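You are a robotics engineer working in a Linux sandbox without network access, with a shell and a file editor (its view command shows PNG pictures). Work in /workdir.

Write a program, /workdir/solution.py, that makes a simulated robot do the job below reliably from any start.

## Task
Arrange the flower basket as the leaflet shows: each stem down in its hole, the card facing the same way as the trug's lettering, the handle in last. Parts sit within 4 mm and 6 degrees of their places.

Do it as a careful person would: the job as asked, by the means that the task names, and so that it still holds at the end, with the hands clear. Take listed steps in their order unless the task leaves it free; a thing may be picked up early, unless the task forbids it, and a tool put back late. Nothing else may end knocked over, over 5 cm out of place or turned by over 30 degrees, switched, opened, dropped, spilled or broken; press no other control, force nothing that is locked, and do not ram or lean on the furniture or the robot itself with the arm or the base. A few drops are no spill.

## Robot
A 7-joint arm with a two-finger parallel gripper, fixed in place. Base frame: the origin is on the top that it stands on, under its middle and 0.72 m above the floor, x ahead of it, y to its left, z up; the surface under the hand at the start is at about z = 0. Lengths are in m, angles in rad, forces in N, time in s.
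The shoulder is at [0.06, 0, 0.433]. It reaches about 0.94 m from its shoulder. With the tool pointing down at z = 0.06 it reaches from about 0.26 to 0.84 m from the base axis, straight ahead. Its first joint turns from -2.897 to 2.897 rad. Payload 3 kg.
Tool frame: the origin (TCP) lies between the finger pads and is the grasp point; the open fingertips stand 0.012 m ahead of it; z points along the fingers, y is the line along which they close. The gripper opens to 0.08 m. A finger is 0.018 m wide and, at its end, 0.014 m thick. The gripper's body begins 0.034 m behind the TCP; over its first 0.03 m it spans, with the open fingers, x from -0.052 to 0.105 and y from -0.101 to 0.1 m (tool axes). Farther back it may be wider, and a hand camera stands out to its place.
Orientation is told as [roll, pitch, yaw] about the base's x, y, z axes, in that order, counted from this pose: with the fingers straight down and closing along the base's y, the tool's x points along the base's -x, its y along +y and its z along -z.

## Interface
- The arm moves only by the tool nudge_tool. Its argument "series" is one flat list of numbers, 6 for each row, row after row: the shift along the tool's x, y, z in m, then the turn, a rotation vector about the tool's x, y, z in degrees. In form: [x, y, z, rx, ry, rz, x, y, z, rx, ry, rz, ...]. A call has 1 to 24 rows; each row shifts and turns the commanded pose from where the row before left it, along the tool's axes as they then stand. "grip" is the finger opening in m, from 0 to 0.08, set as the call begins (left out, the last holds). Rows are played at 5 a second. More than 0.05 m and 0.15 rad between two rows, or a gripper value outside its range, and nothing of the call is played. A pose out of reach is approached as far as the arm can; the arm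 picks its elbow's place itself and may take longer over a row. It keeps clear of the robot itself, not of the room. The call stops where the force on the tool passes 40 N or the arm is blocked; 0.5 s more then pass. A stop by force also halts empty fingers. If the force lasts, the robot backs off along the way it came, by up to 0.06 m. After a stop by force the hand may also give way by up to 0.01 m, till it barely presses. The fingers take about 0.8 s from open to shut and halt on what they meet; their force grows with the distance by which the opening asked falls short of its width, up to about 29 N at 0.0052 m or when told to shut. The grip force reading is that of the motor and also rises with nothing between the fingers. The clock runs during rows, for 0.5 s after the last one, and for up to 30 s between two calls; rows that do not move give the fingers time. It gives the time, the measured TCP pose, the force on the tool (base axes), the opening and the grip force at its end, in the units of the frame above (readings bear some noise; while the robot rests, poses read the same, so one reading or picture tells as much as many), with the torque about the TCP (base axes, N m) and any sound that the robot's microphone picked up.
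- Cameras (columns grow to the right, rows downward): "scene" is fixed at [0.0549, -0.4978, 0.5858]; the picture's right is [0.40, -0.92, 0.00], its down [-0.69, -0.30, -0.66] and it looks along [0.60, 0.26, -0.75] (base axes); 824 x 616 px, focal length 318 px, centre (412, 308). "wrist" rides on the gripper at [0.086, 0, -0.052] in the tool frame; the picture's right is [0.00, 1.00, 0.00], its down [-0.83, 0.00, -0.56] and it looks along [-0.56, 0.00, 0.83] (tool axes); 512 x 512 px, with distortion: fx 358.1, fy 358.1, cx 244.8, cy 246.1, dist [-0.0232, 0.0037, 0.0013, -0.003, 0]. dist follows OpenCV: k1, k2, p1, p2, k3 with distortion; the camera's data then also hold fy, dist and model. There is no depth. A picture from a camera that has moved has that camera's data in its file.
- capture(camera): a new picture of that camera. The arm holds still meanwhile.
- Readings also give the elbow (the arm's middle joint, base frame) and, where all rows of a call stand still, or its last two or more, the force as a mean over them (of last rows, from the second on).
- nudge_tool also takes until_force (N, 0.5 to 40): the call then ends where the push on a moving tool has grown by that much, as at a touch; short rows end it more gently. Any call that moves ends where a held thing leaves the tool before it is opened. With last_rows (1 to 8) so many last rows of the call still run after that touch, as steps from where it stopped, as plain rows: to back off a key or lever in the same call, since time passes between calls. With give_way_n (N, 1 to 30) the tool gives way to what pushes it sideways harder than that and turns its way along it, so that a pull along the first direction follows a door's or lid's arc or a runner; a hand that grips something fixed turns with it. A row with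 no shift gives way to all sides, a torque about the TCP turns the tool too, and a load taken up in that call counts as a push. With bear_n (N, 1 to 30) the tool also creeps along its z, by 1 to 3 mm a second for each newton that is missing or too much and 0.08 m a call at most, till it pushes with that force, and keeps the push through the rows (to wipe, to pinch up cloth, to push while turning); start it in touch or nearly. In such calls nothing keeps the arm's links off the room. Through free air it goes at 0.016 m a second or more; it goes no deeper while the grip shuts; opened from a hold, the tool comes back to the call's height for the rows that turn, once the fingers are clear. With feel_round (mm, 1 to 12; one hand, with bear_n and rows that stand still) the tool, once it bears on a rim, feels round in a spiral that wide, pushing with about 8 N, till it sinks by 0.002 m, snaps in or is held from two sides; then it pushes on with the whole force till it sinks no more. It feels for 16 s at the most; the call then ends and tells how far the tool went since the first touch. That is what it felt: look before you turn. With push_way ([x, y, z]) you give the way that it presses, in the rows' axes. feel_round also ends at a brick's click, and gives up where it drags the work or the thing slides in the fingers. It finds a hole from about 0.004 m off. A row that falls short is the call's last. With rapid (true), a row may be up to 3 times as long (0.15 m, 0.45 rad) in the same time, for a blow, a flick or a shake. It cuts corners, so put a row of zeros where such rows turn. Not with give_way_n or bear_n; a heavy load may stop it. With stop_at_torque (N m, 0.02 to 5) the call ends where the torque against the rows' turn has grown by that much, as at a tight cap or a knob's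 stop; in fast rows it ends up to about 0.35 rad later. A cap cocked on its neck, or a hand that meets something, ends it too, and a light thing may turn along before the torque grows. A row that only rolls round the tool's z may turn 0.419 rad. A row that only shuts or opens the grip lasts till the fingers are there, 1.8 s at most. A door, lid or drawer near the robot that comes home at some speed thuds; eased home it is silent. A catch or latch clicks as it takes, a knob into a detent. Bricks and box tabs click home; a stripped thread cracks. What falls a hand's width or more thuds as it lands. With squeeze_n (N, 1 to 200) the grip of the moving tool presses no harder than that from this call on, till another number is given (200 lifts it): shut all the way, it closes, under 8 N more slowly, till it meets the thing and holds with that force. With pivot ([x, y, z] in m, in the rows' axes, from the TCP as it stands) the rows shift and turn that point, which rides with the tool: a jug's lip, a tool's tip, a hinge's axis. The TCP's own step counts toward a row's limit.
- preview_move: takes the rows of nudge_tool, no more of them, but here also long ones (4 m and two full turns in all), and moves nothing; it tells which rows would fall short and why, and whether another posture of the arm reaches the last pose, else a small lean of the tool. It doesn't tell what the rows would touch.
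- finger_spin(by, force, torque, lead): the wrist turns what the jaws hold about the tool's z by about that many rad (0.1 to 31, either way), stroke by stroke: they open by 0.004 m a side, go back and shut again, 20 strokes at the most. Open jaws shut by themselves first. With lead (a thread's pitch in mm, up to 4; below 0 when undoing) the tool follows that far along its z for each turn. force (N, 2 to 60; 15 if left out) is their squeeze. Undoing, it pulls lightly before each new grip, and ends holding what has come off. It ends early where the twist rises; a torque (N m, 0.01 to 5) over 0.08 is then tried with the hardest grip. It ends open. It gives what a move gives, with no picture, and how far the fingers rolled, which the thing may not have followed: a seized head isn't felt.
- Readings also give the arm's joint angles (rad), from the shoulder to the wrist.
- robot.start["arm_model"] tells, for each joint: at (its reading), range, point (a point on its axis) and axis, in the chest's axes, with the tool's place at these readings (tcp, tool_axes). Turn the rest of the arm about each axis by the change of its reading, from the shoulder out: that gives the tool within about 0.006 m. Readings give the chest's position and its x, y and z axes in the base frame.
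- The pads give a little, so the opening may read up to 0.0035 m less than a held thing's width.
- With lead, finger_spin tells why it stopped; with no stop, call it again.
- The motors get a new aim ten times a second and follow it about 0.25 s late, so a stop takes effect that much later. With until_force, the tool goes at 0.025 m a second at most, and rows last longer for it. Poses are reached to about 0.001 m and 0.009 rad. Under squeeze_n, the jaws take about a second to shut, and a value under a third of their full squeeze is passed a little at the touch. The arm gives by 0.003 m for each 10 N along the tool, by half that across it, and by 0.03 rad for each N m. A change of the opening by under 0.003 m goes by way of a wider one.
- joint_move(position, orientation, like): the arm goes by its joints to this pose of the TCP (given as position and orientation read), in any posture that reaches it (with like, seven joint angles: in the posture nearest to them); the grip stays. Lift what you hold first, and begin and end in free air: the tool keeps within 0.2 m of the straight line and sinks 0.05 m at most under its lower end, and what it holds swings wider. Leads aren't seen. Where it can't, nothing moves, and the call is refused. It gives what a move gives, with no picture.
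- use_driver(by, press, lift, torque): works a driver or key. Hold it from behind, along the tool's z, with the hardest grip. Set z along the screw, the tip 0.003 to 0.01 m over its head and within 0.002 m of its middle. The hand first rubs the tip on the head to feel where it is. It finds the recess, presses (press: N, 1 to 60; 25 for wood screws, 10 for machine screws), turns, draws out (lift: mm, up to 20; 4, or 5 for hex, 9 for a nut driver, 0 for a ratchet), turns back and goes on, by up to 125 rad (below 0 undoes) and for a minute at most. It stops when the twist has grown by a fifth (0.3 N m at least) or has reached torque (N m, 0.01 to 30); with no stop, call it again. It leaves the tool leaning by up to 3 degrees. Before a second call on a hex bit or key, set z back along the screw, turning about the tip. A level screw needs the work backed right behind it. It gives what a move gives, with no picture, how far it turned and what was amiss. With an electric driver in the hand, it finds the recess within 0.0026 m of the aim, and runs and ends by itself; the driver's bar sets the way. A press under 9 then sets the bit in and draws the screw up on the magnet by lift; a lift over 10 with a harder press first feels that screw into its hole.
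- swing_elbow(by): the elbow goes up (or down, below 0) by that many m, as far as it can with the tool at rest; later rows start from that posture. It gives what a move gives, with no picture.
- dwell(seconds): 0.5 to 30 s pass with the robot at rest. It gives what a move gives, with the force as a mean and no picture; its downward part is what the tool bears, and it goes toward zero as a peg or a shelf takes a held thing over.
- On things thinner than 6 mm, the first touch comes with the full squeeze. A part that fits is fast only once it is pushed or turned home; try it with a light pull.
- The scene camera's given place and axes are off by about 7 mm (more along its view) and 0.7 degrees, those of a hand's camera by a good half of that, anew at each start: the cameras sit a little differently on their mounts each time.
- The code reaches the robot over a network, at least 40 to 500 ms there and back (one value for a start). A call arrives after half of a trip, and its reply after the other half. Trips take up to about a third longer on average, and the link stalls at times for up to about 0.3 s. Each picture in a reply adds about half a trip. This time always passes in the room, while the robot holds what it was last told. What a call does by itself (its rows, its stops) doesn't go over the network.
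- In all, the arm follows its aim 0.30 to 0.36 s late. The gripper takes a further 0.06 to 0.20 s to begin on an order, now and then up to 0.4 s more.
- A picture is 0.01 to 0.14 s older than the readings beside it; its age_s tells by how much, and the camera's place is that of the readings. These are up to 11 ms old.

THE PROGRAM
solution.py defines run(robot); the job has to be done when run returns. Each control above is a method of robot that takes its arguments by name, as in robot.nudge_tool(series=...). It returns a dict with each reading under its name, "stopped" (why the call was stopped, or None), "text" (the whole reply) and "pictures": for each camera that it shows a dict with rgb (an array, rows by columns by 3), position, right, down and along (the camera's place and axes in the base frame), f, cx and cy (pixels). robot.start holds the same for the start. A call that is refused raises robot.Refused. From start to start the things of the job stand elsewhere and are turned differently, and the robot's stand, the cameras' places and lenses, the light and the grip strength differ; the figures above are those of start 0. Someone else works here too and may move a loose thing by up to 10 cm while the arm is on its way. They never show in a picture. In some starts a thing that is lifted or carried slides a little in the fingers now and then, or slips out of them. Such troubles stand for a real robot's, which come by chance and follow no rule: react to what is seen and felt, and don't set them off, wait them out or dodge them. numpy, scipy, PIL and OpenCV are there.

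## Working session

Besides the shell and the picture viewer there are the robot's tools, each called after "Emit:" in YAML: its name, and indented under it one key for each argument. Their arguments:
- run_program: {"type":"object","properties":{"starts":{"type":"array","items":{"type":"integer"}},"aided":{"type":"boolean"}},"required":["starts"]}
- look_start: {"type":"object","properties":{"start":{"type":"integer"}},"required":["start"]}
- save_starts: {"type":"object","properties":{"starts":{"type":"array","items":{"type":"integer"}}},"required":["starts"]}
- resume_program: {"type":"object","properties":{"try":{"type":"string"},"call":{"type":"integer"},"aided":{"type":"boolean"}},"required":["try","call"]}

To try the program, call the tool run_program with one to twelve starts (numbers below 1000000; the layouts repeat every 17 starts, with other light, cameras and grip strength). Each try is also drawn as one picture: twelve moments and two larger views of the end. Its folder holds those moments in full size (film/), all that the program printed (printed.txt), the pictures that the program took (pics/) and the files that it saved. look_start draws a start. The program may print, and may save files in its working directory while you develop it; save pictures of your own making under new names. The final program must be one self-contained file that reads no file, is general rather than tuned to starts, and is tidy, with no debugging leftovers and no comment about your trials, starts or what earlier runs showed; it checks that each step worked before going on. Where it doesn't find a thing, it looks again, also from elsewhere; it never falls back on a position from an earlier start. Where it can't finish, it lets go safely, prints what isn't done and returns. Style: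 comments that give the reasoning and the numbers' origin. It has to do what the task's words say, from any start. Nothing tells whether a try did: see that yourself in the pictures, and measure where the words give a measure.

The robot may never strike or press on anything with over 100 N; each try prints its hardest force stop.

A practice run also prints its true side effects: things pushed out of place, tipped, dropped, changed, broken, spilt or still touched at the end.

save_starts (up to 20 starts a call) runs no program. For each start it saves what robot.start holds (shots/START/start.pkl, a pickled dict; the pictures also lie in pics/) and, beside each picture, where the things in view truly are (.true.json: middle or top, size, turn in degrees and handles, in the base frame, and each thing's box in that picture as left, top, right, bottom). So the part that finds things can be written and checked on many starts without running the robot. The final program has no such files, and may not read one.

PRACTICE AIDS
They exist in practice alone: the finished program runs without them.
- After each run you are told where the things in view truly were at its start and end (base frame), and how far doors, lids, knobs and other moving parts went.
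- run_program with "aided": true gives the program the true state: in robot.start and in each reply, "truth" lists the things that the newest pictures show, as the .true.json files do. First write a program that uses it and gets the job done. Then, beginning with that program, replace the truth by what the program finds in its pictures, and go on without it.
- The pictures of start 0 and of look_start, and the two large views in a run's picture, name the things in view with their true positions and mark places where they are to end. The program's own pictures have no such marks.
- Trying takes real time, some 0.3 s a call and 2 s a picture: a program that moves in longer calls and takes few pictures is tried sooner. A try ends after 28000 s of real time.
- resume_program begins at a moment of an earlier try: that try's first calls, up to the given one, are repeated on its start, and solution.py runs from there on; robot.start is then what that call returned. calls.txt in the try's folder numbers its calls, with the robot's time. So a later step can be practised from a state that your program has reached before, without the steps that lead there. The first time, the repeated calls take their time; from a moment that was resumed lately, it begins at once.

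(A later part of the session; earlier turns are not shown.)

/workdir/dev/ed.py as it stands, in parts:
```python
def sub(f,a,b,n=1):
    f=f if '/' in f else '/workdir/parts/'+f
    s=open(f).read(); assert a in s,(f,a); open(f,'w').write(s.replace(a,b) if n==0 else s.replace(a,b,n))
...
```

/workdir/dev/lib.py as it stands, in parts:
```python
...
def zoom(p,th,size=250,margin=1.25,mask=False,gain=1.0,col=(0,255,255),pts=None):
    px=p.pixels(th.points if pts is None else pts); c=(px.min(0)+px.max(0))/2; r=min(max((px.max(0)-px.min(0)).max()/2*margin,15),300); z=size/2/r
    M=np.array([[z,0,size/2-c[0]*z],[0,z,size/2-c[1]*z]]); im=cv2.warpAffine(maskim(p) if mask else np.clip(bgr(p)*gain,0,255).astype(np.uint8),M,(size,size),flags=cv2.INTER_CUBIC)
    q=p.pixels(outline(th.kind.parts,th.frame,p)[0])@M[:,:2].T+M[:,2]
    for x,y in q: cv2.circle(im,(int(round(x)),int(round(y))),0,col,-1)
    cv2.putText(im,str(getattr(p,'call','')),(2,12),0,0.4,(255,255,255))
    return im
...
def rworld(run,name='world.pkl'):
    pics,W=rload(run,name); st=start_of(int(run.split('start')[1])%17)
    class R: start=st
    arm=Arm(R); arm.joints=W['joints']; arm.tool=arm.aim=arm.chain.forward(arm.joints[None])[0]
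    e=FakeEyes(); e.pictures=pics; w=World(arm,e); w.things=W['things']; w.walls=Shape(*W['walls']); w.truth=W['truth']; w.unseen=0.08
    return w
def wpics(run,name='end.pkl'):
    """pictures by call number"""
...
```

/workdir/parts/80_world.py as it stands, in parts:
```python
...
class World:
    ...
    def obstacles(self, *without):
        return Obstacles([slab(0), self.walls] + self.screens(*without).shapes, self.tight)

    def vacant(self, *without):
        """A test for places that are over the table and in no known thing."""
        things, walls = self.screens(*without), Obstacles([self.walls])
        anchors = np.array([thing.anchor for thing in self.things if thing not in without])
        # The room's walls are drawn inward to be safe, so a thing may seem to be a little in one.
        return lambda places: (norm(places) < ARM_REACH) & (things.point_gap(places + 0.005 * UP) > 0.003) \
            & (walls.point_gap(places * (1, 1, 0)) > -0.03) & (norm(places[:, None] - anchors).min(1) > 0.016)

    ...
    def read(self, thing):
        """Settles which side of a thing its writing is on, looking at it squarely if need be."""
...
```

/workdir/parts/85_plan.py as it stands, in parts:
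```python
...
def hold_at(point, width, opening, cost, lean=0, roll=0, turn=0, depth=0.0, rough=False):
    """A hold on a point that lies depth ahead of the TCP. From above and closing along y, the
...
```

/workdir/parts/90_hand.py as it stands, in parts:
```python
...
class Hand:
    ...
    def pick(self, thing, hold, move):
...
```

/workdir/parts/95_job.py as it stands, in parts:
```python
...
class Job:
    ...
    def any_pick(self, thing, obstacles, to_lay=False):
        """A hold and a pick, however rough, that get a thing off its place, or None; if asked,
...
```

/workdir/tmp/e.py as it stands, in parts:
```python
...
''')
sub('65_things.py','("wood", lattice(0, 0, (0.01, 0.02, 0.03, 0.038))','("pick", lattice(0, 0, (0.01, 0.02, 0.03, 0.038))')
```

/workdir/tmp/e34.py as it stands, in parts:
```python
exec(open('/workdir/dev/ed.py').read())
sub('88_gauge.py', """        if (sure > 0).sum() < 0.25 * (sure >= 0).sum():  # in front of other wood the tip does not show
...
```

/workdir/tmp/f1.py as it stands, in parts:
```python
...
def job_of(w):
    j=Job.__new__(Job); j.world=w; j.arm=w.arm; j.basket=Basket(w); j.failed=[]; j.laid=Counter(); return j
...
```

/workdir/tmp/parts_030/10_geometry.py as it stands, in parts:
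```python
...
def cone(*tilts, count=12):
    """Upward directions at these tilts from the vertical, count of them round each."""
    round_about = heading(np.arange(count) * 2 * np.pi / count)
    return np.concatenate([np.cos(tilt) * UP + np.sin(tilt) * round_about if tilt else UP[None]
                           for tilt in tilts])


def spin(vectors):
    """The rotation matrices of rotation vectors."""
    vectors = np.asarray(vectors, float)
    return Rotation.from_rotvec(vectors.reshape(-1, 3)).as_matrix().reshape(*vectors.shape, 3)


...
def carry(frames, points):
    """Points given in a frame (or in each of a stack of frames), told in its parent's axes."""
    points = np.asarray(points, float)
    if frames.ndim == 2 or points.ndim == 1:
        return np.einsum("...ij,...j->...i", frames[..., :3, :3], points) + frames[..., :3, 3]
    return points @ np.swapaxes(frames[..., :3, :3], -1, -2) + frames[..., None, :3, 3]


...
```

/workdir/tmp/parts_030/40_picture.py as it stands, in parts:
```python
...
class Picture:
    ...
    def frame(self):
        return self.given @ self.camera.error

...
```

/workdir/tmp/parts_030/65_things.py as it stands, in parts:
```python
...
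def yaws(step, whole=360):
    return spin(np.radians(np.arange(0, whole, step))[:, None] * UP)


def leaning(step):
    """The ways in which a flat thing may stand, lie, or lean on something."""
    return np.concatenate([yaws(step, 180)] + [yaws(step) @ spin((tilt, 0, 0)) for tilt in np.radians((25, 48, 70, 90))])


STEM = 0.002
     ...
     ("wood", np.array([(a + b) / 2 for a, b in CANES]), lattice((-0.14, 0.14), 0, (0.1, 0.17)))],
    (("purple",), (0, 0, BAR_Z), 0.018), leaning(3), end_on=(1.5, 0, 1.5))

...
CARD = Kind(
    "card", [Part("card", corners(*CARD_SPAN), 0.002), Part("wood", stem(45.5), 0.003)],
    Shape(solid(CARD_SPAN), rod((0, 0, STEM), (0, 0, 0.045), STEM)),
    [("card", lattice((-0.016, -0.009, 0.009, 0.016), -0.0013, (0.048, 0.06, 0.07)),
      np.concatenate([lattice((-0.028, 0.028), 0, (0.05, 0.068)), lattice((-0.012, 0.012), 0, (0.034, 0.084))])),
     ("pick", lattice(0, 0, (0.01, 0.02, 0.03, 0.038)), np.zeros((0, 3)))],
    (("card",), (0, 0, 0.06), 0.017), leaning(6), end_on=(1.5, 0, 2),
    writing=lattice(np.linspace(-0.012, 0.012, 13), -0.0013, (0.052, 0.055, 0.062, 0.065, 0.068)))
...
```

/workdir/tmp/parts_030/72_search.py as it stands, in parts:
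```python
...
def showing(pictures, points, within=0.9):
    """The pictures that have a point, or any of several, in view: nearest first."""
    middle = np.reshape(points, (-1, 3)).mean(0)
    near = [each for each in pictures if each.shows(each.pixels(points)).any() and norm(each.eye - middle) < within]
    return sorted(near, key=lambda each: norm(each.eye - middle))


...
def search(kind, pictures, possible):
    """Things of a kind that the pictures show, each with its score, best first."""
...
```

```bash
cd /workdir; sed -n 80,120p dev/lib.py; sed -n 1,175p parts/85_plan.py; cat tmp/f1.py | head -30; ls runs/031_start7/film
```

```text
    arm=Arm(R); arm.joints=W['joints']; arm.tool=arm.aim=arm.chain.forward(arm.joints[None])[0]
    e=FakeEyes(); e.pictures=pics; w=World(arm,e); w.things=W['things']; w.walls=Shape(*W['walls']); w.truth=W['truth']; w.unseen=0.08
    return w
def wpics(run,name='end.pkl'):
    """pictures by call number"""
    d='/workdir/runs/'+run; W=pickle.load(open(d+'/'+name,'rb')); cam=Camera(); cam.error=W['error']; cam.balance=W['balance']; out={}
    files=sorted(glob.glob(d+'/pics/*_wrist.png'),key=lambda f:int(os.path.basename(f).split('_')[0]))[1:]
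    js=[json.load(open(f[:-3]+'json')) for f in files]; i=0
    for m in W['pics']:
        eye=carry(m['tool'],(0.086,0,-0.052))
        while i<len(files) and norm(eye-js[i]['position'])>0.004: i+=1
        if i==len(files): break
        j=dict(js[i]); j['rgb']=cv2.imread(files[i])[...,::-1]; i+=1
        p=Picture(j,cam); p.__dict__.update(m); blank_fingers(p,p.tool,p.width); out[m['call']]=p
    W['things']=[Thing(KINDS[n],f) for n,f in W['things']]
    return out,W
def held_thing(p,kind):
    src=np.concatenate([q.points for q in kind.parts]); dst=carry(p.tool,np.concatenate(p.held))
    R,_=Rotation.align_vectors(dst-dst.mean(0),src-src.mean(0)); R=R.as_matrix(); return Thing(kind,pose(dst.mean(0)-R@src.mean(0),R))
def topmap(things,c,r=0.3,size=500,walls=None,extra=()):
    im=np.full((size,size,3),60,np.uint8); s=size/2/r
    P=lambda p:(np.column_stack([size/2-(p[:,1]-c[1])*s,size/2-(p[:,0]-c[0])*s])).round().astype(np.int32)
    COL={'trug':(200,120,40),'brick':(40,160,40),'red rose':(0,0,255),'pink rose':(200,150,255),'daisy':(255,255,255),'sunflower':(0,230,255),'lavender':(255,60,170),'handle':(60,140,200),'card':(220,220,220),'leaflet':(180,180,180)}
    items=[(STAND,(110,110,110))]+([(walls,(30,30,90))] if walls else [])+[(t.shape(),COL.get(t.kind.name,(70,110,150))) for t in sorted(things,key=lambda t:t.kind not in CARRIERS)]+[(e,(0,255,0)) for e in extra]
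    for sh,col in items:
        for f,h in sh.boxes:
            H=cv2.convexHull(P(carry(f,corners(-h,h))))
            if col!=(0,255,0): cv2.fillConvexPoly(im,H,col)
            cv2.polylines(im,[H],True,(0,0,0) if col!=(0,255,0) else col,1)
        for b,p in zip(sh.balls,P(sh.balls[:,:3])): cv2.circle(im,tuple(map(int,p)),max(int(b[3]*s),1),col,-1)
    return im
def handshape(tool,opening):
    m,h,_=hand_boxes(opening); return Shape(list(zip(tool@pose(m),h)))


# ---------------------------------------------------------------------------------------------
# Holds: the ways in which the fingers can take each kind of thing.
# ---------------------------------------------------------------------------------------------

# In the thing's frame: the tool, and the point that is gripped. Then the width between the shut
# fingers, the opening to come with, and a cost for how much less sure this hold is than the
# best. A rough hold serves only to move a thing aside. Last, the squeeze to take it with.
Hold = namedtuple("Hold", "tool point width opening cost rough squeeze", defaults=(FULL,))


def backed(tools, by):
    return tools @ pose((0, 0, -by))


def hold_at(point, width, opening, cost, lean=0, roll=0, turn=0, depth=0.0, rough=False):
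    """A hold on a point that lies depth ahead of the TCP. From above and closing along y, the
    tool is turned about z, rolled about x and then leans about its own y (degrees); a positive
    lean lowers the camera. The pads end 12 mm ahead of the TCP, so depth costs more and more."""
    turn, roll, lean = np.radians((turn, roll, lean))
    rotation = spin(turn * UP) @ spin((roll, 0, 0)) @ spin((0, -lean, 0)) @ TOOL_DOWN
    return Hold(backed(pose(point, rotation), depth), np.array(point, float), width, opening,
                cost + 8000 * depth ** 2, rough)


def flower_holds(kind, stems, tips):
    """Across the head; across the stem at some heights, and roughly at some near the tip; and,
    where the hand only fits along the stem, on the head's rim with the last 12 mm of the fingers."""
    low, high, radius = kind.drum
    head, holds = (0, 0, (low + high) / 2), []
    depths = (0, 0.004, 0.008) + {LAVENDER: (0.011,), DAISY: (0.016,), SUNFLOWER: (0.016,)}.get(kind, ())
    for lean, side in itertools.product((0, 20, 35, 45, 55, 65, 75, 90, 105, 120, 135), (1, -1)):
        holds += [hold_at(head, 2 * radius, 2 * radius + spare, 0.004 * lean + 35 * (0.016 - spare),
                          side * lean, depth=depth, rough=lean > 90 or depth > 0.012)
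                  for depth in depths for spare in (0.016, 0.008)]
        holds += [hold_at((0, 0, z), 2 * STEM, opening, 0.2 + 0.004 * lean + 35 * (0.02 - opening),
                          side * lean, depth=depth, rough=lean > 105 or z in tips)
                  for z in (stems + tips) * (lean > 50) for depth in (0.003, 0.008) for opening in (0.02, 0.012)]
    # On a rose's small rim the fingers meet the calyx too, and a hard squeeze would pop it out.
    low, cost, squeeze = (low - 0.008, 2.6, 2 * GENTLE) if kind in ROSES else (low, 1.6, FULL)
    return holds + [hold_at((0, 0, (low + high) / 2), high - low, high - low + spare,
                            cost - 8000 * radius ** 2 + 35 * (0.016 - spare),
                            roll=roll, depth=radius, rough=True)._replace(squeeze=squeeze)
                    for roll in (90, -90) for spare in (0.016, 0.008) if kind is not LAVENDER]


def brick_holds():
    """Across its top edge, as the trug's sides come up to 20 mm under that; roughly, farther down."""
    return [hold_at((x, 0, z), 0.054, opening, 12 * abs(x) + 0.01 * abs(lean) + 30 * (OPEN - opening),
                    lean, depth=depth, rough=z < 0.05)
            for x in (0, -0.025, 0.025, -0.05, 0.05, -0.07, 0.07) for z, depth in ((0.054, 0), (0.054, 0.007), (0.046, 0))
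            for lean in (0, -12, 12, -24, 24, -36, 36, -50, 50) for opening in (OPEN, 0.066)]


def card_holds():
    """By its edges or by its faces."""
    return [hold_at((0, -0.0013, 0.066), width, width + 0.018, cost + 0.004 * abs(lean), side * lean,
                    turn=turn + half, depth=depth)
            for width, turn, cost in ((0.04, 90, 0), (0.0026, 0, 0.3)) for half in (0, 180)
            for lean in (0, 9, 16, 25, 35, 45, 60, 75) for side in (1, -1) for depth in (0, 0.006, 0.011)]


def handle_holds():
    """On its wrap, which has eight flats: between two of them it would turn in the fingers. From
    45 degrees to one side the camera sees the far leg's tip, which tells best how it hangs.
    Roughly, it may be taken by a leg."""
    holds = [hold_at((0, 0, BAR_Z), 2 * WRAP, 0.04, cost + extra, lean, roll, depth=depth)
             for roll, cost in ((-45, 0), (45, 0), (0, 1.2), (-90, 0.7), (90, 0.7)) for depth in (0, 0.004, 0.008)
             for lean, extra in ((0, 0), (-15, 0.25), (-33, 0.5), (15, 1.5))]
    return holds + [hold_at((x, 0, z), 2 * CANE, 0.03, 0.5 + 10 * (0.125 - z) + 0.01 * abs(lean - 90), side * lean,
                            turn=turn, depth=depth, rough=True)
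                    for x in (-LEG_X, LEG_X) for z in (0.125, 0.09) for turn in (90, 270)
                    for lean in (90, 70, 110) for side in (1, -1) for depth in (0.005, 0.009)]


def self_clear(kind, holds):
    """The holds in which only the pads touch the thing."""
    itself = Obstacles([kind.shape])
    return [hold for hold in holds if itself.hand_gap(hold.tool[None], hand_boxes(hold.opening), 0.001) > -0.001]


HOLDS = {kind: self_clear(kind, holds) for kind, holds in {
    **{rose: flower_holds(rose, (0.034,), (0.014,)) for rose in ROSES},
    DAISY: flower_holds(DAISY, (0.05, 0.072), (0.03,)),
    SUNFLOWER: flower_holds(SUNFLOWER, (0.07, 0.1), (0.04,)), LAVENDER: flower_holds(LAVENDER, (0.07,), ()),
    BRICK: brick_holds(), CARD: card_holds(), HANDLE: handle_holds()}.items()}
# A card that lies flat is too thin to aim at: the fingers stop over its edges and feel for the table.
OVER_FLAT_CARD = [hold_at((0, -0.0013, 0.061), 0.04, 0.056, -6000 * depth ** 2, side * lean, turn=turn, depth=depth)
                  for turn in (90, 270) for lean in (90, 96, 83, 75) for side in (1, -1) for depth in (0.014, 0.017)]
# Roughly, they may also take it between its top and its bottom edge, beside the pick.
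OVER_FLAT_CARD += [hold_at((x, -0.0013, 0.06), 0.0285, 0.045, 0.5 - 6000 * depth ** 2, lean, roll, turn, depth, True)
                   for x in (-0.015, 0.015) for lean in (0, -8, 8) for roll in (-90, 90) for turn in (0, 180)
                   for depth in (0.014, 0.017)]


def lies_flat(thing):
    return thing.kind is CARD and abs(thing.frame[2, 1]) > 0.95


def laid_flat(card):
    """The frame of a card that lies flat; pictures tell its slant badly. Face up, it rests on its
    top edge and on the end of its pick, 0.1 rad aslant."""
    slant = -np.pi / 2 - 0.1 if card.frame[2, 1] < 0 else np.pi / 2
    return pose(card.anchor, spin(yaw_of(card.frame) * UP) @ spin((slant, 0, 0))) @ inverse(pose(CARD.anchor[1]))


def unseen_tip(hold):
    """A cost for holds in which the camera cannot check the tip that is to find a hole: it sees
    from 0 to 69 degrees off the tool's z, and the head hides what lies behind it."""
    eye = carry(hold.tool, (0.086, 0, -0.052))
    x, _, z = -eye @ hold.tool[:3, :3]
    return 0.7 * (not 0.03 < np.arctan2(-x, z) < 1.15 or norm(eye[:2]) < 0.25 * eye[2])


# ---------------------------------------------------------------------------------------------
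# Planning: choosing a hold with which a thing can be both picked up and set where it is to go.
# ---------------------------------------------------------------------------------------------

# The tool's poses before, at and after a pick or a setting down, and the posture at the first.
Move = namedtuple("Move", "cost joints stops")
BACK_OFF, HOVER, RELEASE = 0.06, 0.052, 0.009
ROOMY = 0.005  # a gap that costs nothing


def twins(kind, frame):
    """The frames that stand for the same pose of a thing. A flower's begin with y level."""
    if kind in FLOWERS:
        level, third = across(frame[:3, 2])
        return pose(frame[:3, 3], np.column_stack([-third, level, frame[:3, 2]]) @ yaws(15))
    return frame @ pose(rotation=yaws(360 if kind is CARD else 180))


def narrowest(ways, openings, obstacles, least=0.0):
    """The hand's narrowest gap along each of some ways, up to ROOMY. Once it is under least, the
    rest of a way is left out."""
    gaps, openings = np.full(len(ways[0]), ROOMY), np.broadcast_to(openings, len(ways[0]))
    for opening, way in itertools.product(np.unique(openings), ways):
        left = (gaps > least) & (openings == opening)
        if left.any():
            gaps[left] = np.minimum(gaps[left], obstacles.hand_gap(way[left], hand_boxes(opening), ROOMY))
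    return gaps


def tightness(gaps):
    return np.where(gaps > 0, 100 * (ROOMY - gaps), np.inf)


def workable(tools, least=0.0):
    """A quick first test: the shut hand is over the table, the fingers point no more than 20
    degrees upward, and the wrist, 0.21 m behind them, is within the arm's 0.8 m."""
    middles, halves, room = hand_boxes(0.01)
    lowest = tools[:, 2, :3] @ middles.T - np.abs(tools[:, 2, :3]) @ halves.T - room
    return (tools[:, 2, 3] + lowest.min(1) > least) & (tools[:, 2, 2] < 0.35) \
        & (norm(carry(tools, (0, 0, -0.21)) - (0.06, 0, 0.433)) < 0.795)


def moves(arm, tools, costs, stops_of, obstacles, most):
    """Yields the index and the Move of poses that the arm can work at, the cheaper ones first.
    For an index, stops_of gives the stops with the arm as it is on coming and on going, or None."""
    order = cheapest(costs)[:most]
    for first in range(0, len(order), 40):
        batch = order[first:first + 40]
        joints, strain = arm.reachable(tools[batch], obstacles, effort=0.02)
        for best in cheapest(costs[batch] + strain)[:20]:
            stops, coming, going = stops_of(batch[best])
            if stops is None:
                continue
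            before = arm.follows(joints[best], stops[1::-1], obstacles)
            after = None if before is None else arm.follows(before, stops, obstacles)
            if after is not None and any(coming.exits(before, stops[0], obstacles)) \
                    and any(going.exits(after, stops[2], obstacles)):
                yield batch[best], Move(costs[batch[best]] + strain[best], before, stops)


exec(open('/workdir/dev/t_map.py').read())
def job_of(w):
    j=Job.__new__(Job); j.world=w; j.arm=w.arm; j.basket=Basket(w); j.failed=[]; j.laid=Counter(); return j
if 'f1' in sys.argv[0]:
  ims=[]
  for r in ('030_start101','030_start88'):
    w=rworld(r,'end.pkl'); ims.append(topmap(w,600))
  ims.append(topmap(pw(RUNS[16]),600))
  cv2.imwrite('/workdir/tmp/a.png',np.hstack(ims))
00_0s.png
01_36s.png
02_73s.png
03_111s.png
04_159s.png
05_227s.png
06_283s.png
07_389s.png
08_537s.png
09_665s.png
10_780s.png
11_900s.png
```

```bash
cd /workdir; cat > tmp/e35.py <<'EOF'
exec(open('/workdir/dev/ed.py').read())
sub('65_things.py', '''def leaning(step):
    """The ways in which a flat thing may stand, lie, or lean on something."""
    return np.concatenate([yaws(step, 180)] + [yaws(step) @ spin((tilt, 0, 0)) for tilt in np.radians((25, 48, 70, 90))])
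''', '''def leaning(step, most):
    """The ways in which a flat thing may stand, lie, or lean on something, up to a tilt."""
    tilts = np.radians(np.arange(22.5, most, 22.5))
    return np.concatenate([yaws(step, 180)] + [yaws(step) @ spin((tilt, 0, 0)) for tilt in tilts])
''', 1)
sub('65_things.py','leaning(3)','leaning(3, 115)',1)
sub('65_things.py','leaning(6)','leaning(6, 180)',1)
sub('85_plan.py','''    """By its edges or by its faces."""
    return [hold_at((0, -0.0013, 0.066), width, width + 0.018, cost + 0.004 * abs(lean), side * lean,
                    turn=turn + half, depth=depth)
            for width, turn, cost in ((0.04, 90, 0), (0.0026, 0, 0.3)) for half in (0, 180)
            for lean in (0, 9, 16, 25, 35, 45, 60, 75) for side in (1, -1) for depth in (0, 0.006, 0.011)]
''','''    """By its edges or by its faces; roughly, where it stands on its head, by the end of its pick."""
    holds = [hold_at((0, -0.0013, 0.066), width, width + 0.018, cost + 0.004 * abs(lean), side * lean,
                     turn=turn + half, depth=depth)
             for width, turn, cost in ((0.04, 90, 0), (0.0026, 0, 0.3)) for half in (0, 180)
             for lean in (0, 9, 16, 25, 35, 45, 60, 75) for side in (1, -1) for depth in (0, 0.006, 0.011)]
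    return holds + [hold_at((0, 0, 0.014), 2 * STEM, 0.02, 1, side * lean, turn=turn, depth=depth, rough=True)
                    for turn in (90, 270) for lean in (95, 115, 135) for side in (1, -1) for depth in (0.003, 0.009)]
''',1)
EOF
python3 tmp/e35.py; sed -n 175,240p parts/85_plan.py; cat > tmp/f8.py <<'EOF'
import sys
exec(open('/workdir/tmp/f1.py').read())
P,W=wpics('031_start7'); w=rworld('031_start7','end.pkl')
pics=[p for c,p in P.items() if 76<c<125]; w.eyes.pictures=pics
t=time.time(); found=search(CARD,pics,w.vacant()); print(time.time()-t)
for f,th in found[:5]: print(round(f,2),carry(th.frame,(0,0,.037)),np.degrees(np.arccos(th.frame[2,2])))
th=found[0][1]
c=np.array([0.447,0.181,0.033])
views=showing(pics,c,0.5)[:6]
cv2.imwrite('/workdir/tmp/a.png',np.hstack([zoom(p,th,pts=c+0.05*cone(1.5)) for p in views]))
j=job_of(w); r=j.any_pick(th,w.obstacles(),True); print(r and (r[0].point,r[1].cost))
EOF
export OMP_NUM_THREADS=1; python3 -W ignore tmp/f8.py
```

```text
                yield batch[best], Move(costs[batch[best]] + strain[best], before, stops)


def turned(point, axis, angles):
    """The motions that turn things about a line."""
    return pose(point, spin(np.multiply.outer(angles, axis))) @ pose(-point)


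def grips(thing, rough):
    """Pairs of a hold and the tool's pose for it on a thing where it is, with or without the rough
    ones. Fingers may also come askew, by up to 45 degrees and with a wider opening, at the card's
    faces or, roughly, at a flower that lies. They swing a thin thing into line as they shut. By
    its edges they may tip the card over the 4 degrees of play in its hole, for 2 cm more reach,
    and the brick by up to 30 degrees, which takes the hand's body past the handle or a wall."""
    found, is_flower = [], thing.kind in FLOWERS
    frames = twins(thing.kind, laid_flat(thing) if lies_flat(thing) else thing.frame)
    for hold in OVER_FLAT_CARD if lies_flat(thing) else HOLDS[thing.kind]:
        if hold.rough and not rough:
            continue
        point, thin = carry(thing.frame, hold.point), hold.width < 0.015
        askew = rough and not thing.upright and hold.opening - hold.width < 0.01 if is_flower \
            else thing.kind is CARD and thin
        steps = 2 * askew
        if lies_flat(thing):  # the more the hand leans, the less of the pads reaches down to it
            hold, steps = hold._replace(cost=hold.cost + 6 * norm((frames[0] @ hold.tool)[:2, 2])), 3 * rough
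        for angle in 0.38 * np.arange(-steps, steps + 1):
            wider = (0.022 if hold.width < 0.025 else 0.008) * min(np.tan(abs(angle)), 1)
            own = hold._replace(opening=round(hold.opening + wider, 3), cost=hold.cost + 1.5 * abs(angle))
            tools = turned(point, UP, angle) @ frames @ hold.tool
            for frame, tool in zip(*(each[workable(tools, -0.004)] for each in (frames, tools))):
                found.append((own if thin or not angle else own._replace(tool=inverse(frame) @ tool, rough=True), tool))
        if thing.kind is CARD and thing.upright and not thin:
            tools = turned(thing.frame[:3, 3] + HOLE_DEPTH / 2 * UP, thing.frame[:3, 1], (-0.07, 0.07)) @ thing.frame @ hold.tool
            found += [(hold._replace(cost=hold.cost + 1, squeeze=GENTLE), tool) for tool in tools[workable(tools)]]
        for angle in (-0.26, 0.26, -0.52, 0.52) * (thing.kind is BRICK and hold.rough):
            tools = shifted(turned(point, thing.frame[:3, 0], angle), (0.012 - 0.027 * abs(angle)) * UP) @ frames @ hold.tool
            found += [(hold._replace(cost=hold.cost + 15 * angle ** 2, squeeze=2 * GENTLE), tool) for tool in tools]
    return found


def varied(thing, pairs, obstacles):
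    """For a thing in a tight corner: holds that lie between the listed ones, by small random
    changes to those that come nearest to fitting."""
    chance, found = np.random.default_rng(0), []
    tools, openings = np.array([tool for _, tool in pairs]), [hold.opening for hold, _ in pairs]
    gaps = narrowest([tools], openings, obstacles, -1)
    for index in np.argsort([0.003 * hold.cost for hold, _ in pairs] - gaps)[:60]:
        hold, tool = pairs[index]
        is_flower, point = thing.kind in FLOWERS, carry(thing.frame, hold.point)
        for lean, roll, swing, side, depth in chance.uniform(-1, 1, (40, 5)):
            change = turned(carry(inverse(hold.tool), hold.point), (0, 1, 0), 0.13 * lean) \
                @ pose((0.005 * side, 0, 0.002 * depth))
            swung = turned(point, UP, 0.15 * swing * is_flower) \
                @ turned(point, thing.frame[:3, 2], 0.13 * roll * is_flower)
            found.append((hold._replace(tool=hold.tool @ change, cost=hold.cost + 0.2), swung @ tool @ change))
    return found


def off_centre(pairs):
    """For a thing that lies on the table: rough holds with the hand to one side and wider open. As
    the fingers shut, one of them sweeps the thing to the middle; it must not pass over it."""
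    found = []
    for (hold, tool), aside in itertools.product(pairs, (-0.02, -0.01, 0.01, 0.02)):
        if hold.opening + 2 * abs(aside) <= OPEN and abs(aside * tool[2, 1]) < 0.003:
            own = hold._replace(opening=round(hold.opening + 2 * abs(aside), 3), cost=hold.cost + 30 * abs(aside))
            found.append((own, shifted(tool, aside * tool[:3, 1] * (1, 1, 0))))
0.8268780708312988
0.42 [0.5273 0.2823 0.086 ] 42.84213249094738
0.36 [ 0.6338 -0.3604  0.0312] 139.6390715369012
0.29 [0.6533 0.5664 0.0809] 157.32720391227122
0.27 [0.1379 0.416  0.0116] 92.49136294461559
0.26 [0.1672 0.3497 0.0375] 88.06202262749805
None
```

View /workdir/tmp/a.png

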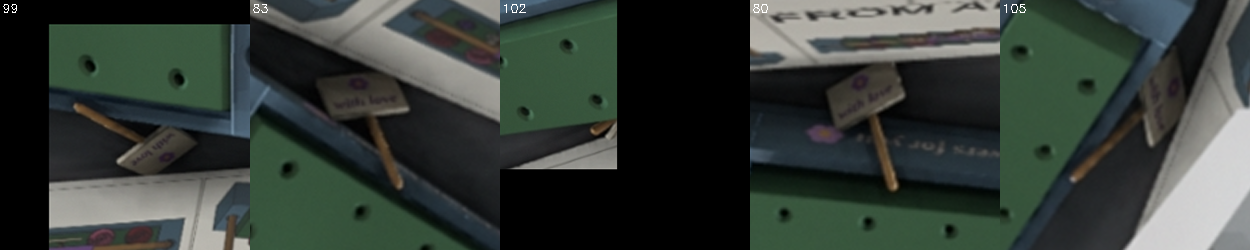

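```bash
cd /workdir; for f in runs/0{2,3}*/log.txt; do grep -h "PLAN brick\|stays <brick" $f | grep -A1 "PLAN brick" | grep stays | sed -E 's/.*> //' ; done | awk '{print $2, $3}' | sort -n | head -40 | tr '\n' ';'; echo; sed -n 1,75p parts/40_picture.py
```

```text
0 1;0.367 1;0.49 1;0.632 1;0.769 1;0.771 1;0.821 1;0.825 1;0.835 1;0.844 1;0.849 1;0.854 1;0.854 1;0.865 1;0.873 1;0.882 1;0.896 1;0.896 1;0.905 1;0.906 1;0.913 1;0.917 1;0.922 1;0.925 1;0.931 1;0.933 1;0.933 1;0.934 1;0.936 1;0.945 1;0.948 1;0.959 1;0.961 1;0.962 1;0.963 1;0.964 1;0.964 1;0.965 1;0.965 1;0.965 1;


# ---------------------------------------------------------------------------------------------
# Pictures: where their pixels look, and what colour they are.
# ---------------------------------------------------------------------------------------------

# Hue, how far it may be off, and the least and most saturation of each material, read from
# pictures with the colour cast taken out. The table and the walls stay under 0.1 of saturation.
COLOURS = {"blue": (205, 18, 0.16, 2), "green": (120, 66, 0.05, 2), "wood": (28, 13, 0.25, 0.78),
           "yellow": (44, 12, 0.62, 2), "purple": (272, 24, 0.20, 2), "pink": (334, 14, 0.20, 0.58),
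           "red": (353, 11, 0.55, 2)}


def ramp(values, level, width):
    """Goes from 0 to 1 as values pass level, over width."""
    return np.clip((values - level) / width + 0.5, 0, 1)


class Camera:
    """What is learnt about one camera in this run: its colour cast and its mounting error."""

    def __init__(self):
        self.error, self.balance = np.eye(4), None

    def learn_colours(self, rgb):
        """Takes the darker greys of a picture for the table."""
        pixels = rgb[::4, ::4].reshape(-1, 3) + 1.0
        top = pixels.max(1)
        grey = pixels[(pixels.min(1) > 0.72 * top) & (top > 30)]
        grey = grey[grey[:, 1] < 1.5 * np.percentile(grey[:, 1], 15)]
        self.balance = np.median(grey[:, 1:2] / grey, 0)


class Picture:
    """A picture with its lens's distortion taken out."""

    def __init__(self, data, camera):
        self.camera, self.focal, self.masks = camera, data["f"], {}
        self.lens = np.array([[data["f"], 0, data["cx"]], [0, data.get("fy", data["f"]), data["cy"]], [0, 0, 1]])
        axes = np.column_stack([data["right"], data["down"], data["along"]])
        self.given = pose(data["position"], Rotation.from_matrix(axes).as_matrix())
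        rgb = np.ascontiguousarray(data["rgb"], np.uint8)
        source = cv2.initUndistortRectifyMap(self.lens, np.array(data.get("dist", np.zeros(5)), float),
                                             None, self.lens, rgb.shape[1::-1], cv2.CV_32FC1)
        self.rgb = cv2.remap(rgb, *source, cv2.INTER_CUBIC, borderMode=cv2.BORDER_REPLICATE)
        self.clear = np.full(rgb.shape[:2], 255, np.uint8)  # 0 where the fingers are
        if camera.balance is None:
            camera.learn_colours(self.rgb)

    @property
    def frame(self):
        return self.given @ self.camera.error

    @property
    def eye(self):
        return self.frame[:3, 3]

    def pixels(self, points):
        """Where points fall in the picture; outside it if they are behind the camera."""
        frame = self.frame
        scaled = self.lens @ frame[:3, :3].T @ (np.reshape(points, (-1, 3)) - frame[:3, 3]).T
        pixels = np.where(scaled[2] > 0.005, scaled[:2] / np.maximum(scaled[2], 0.005), -1000)
        return np.clip(pixels, -3000, 3000).T.reshape(np.shape(points)[:-1] + (2,))

    def rays(self, pixels):
        scaled = np.column_stack([pixels, np.ones(len(pixels))])
        return unit(scaled @ np.linalg.inv(self.lens).T) @ self.frame[:3, :3].T

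    def scale(self, points):
        """Pixels to a metre at these points."""
        return self.focal / np.maximum((points - self.eye) @ self.frame[:3, 2], 0.01)

    def blank(self, points):
        """Leaves out the part of the picture that a convex body covers, with 4 pixels to spare."""
        along = self.frame[:3, 2]
```

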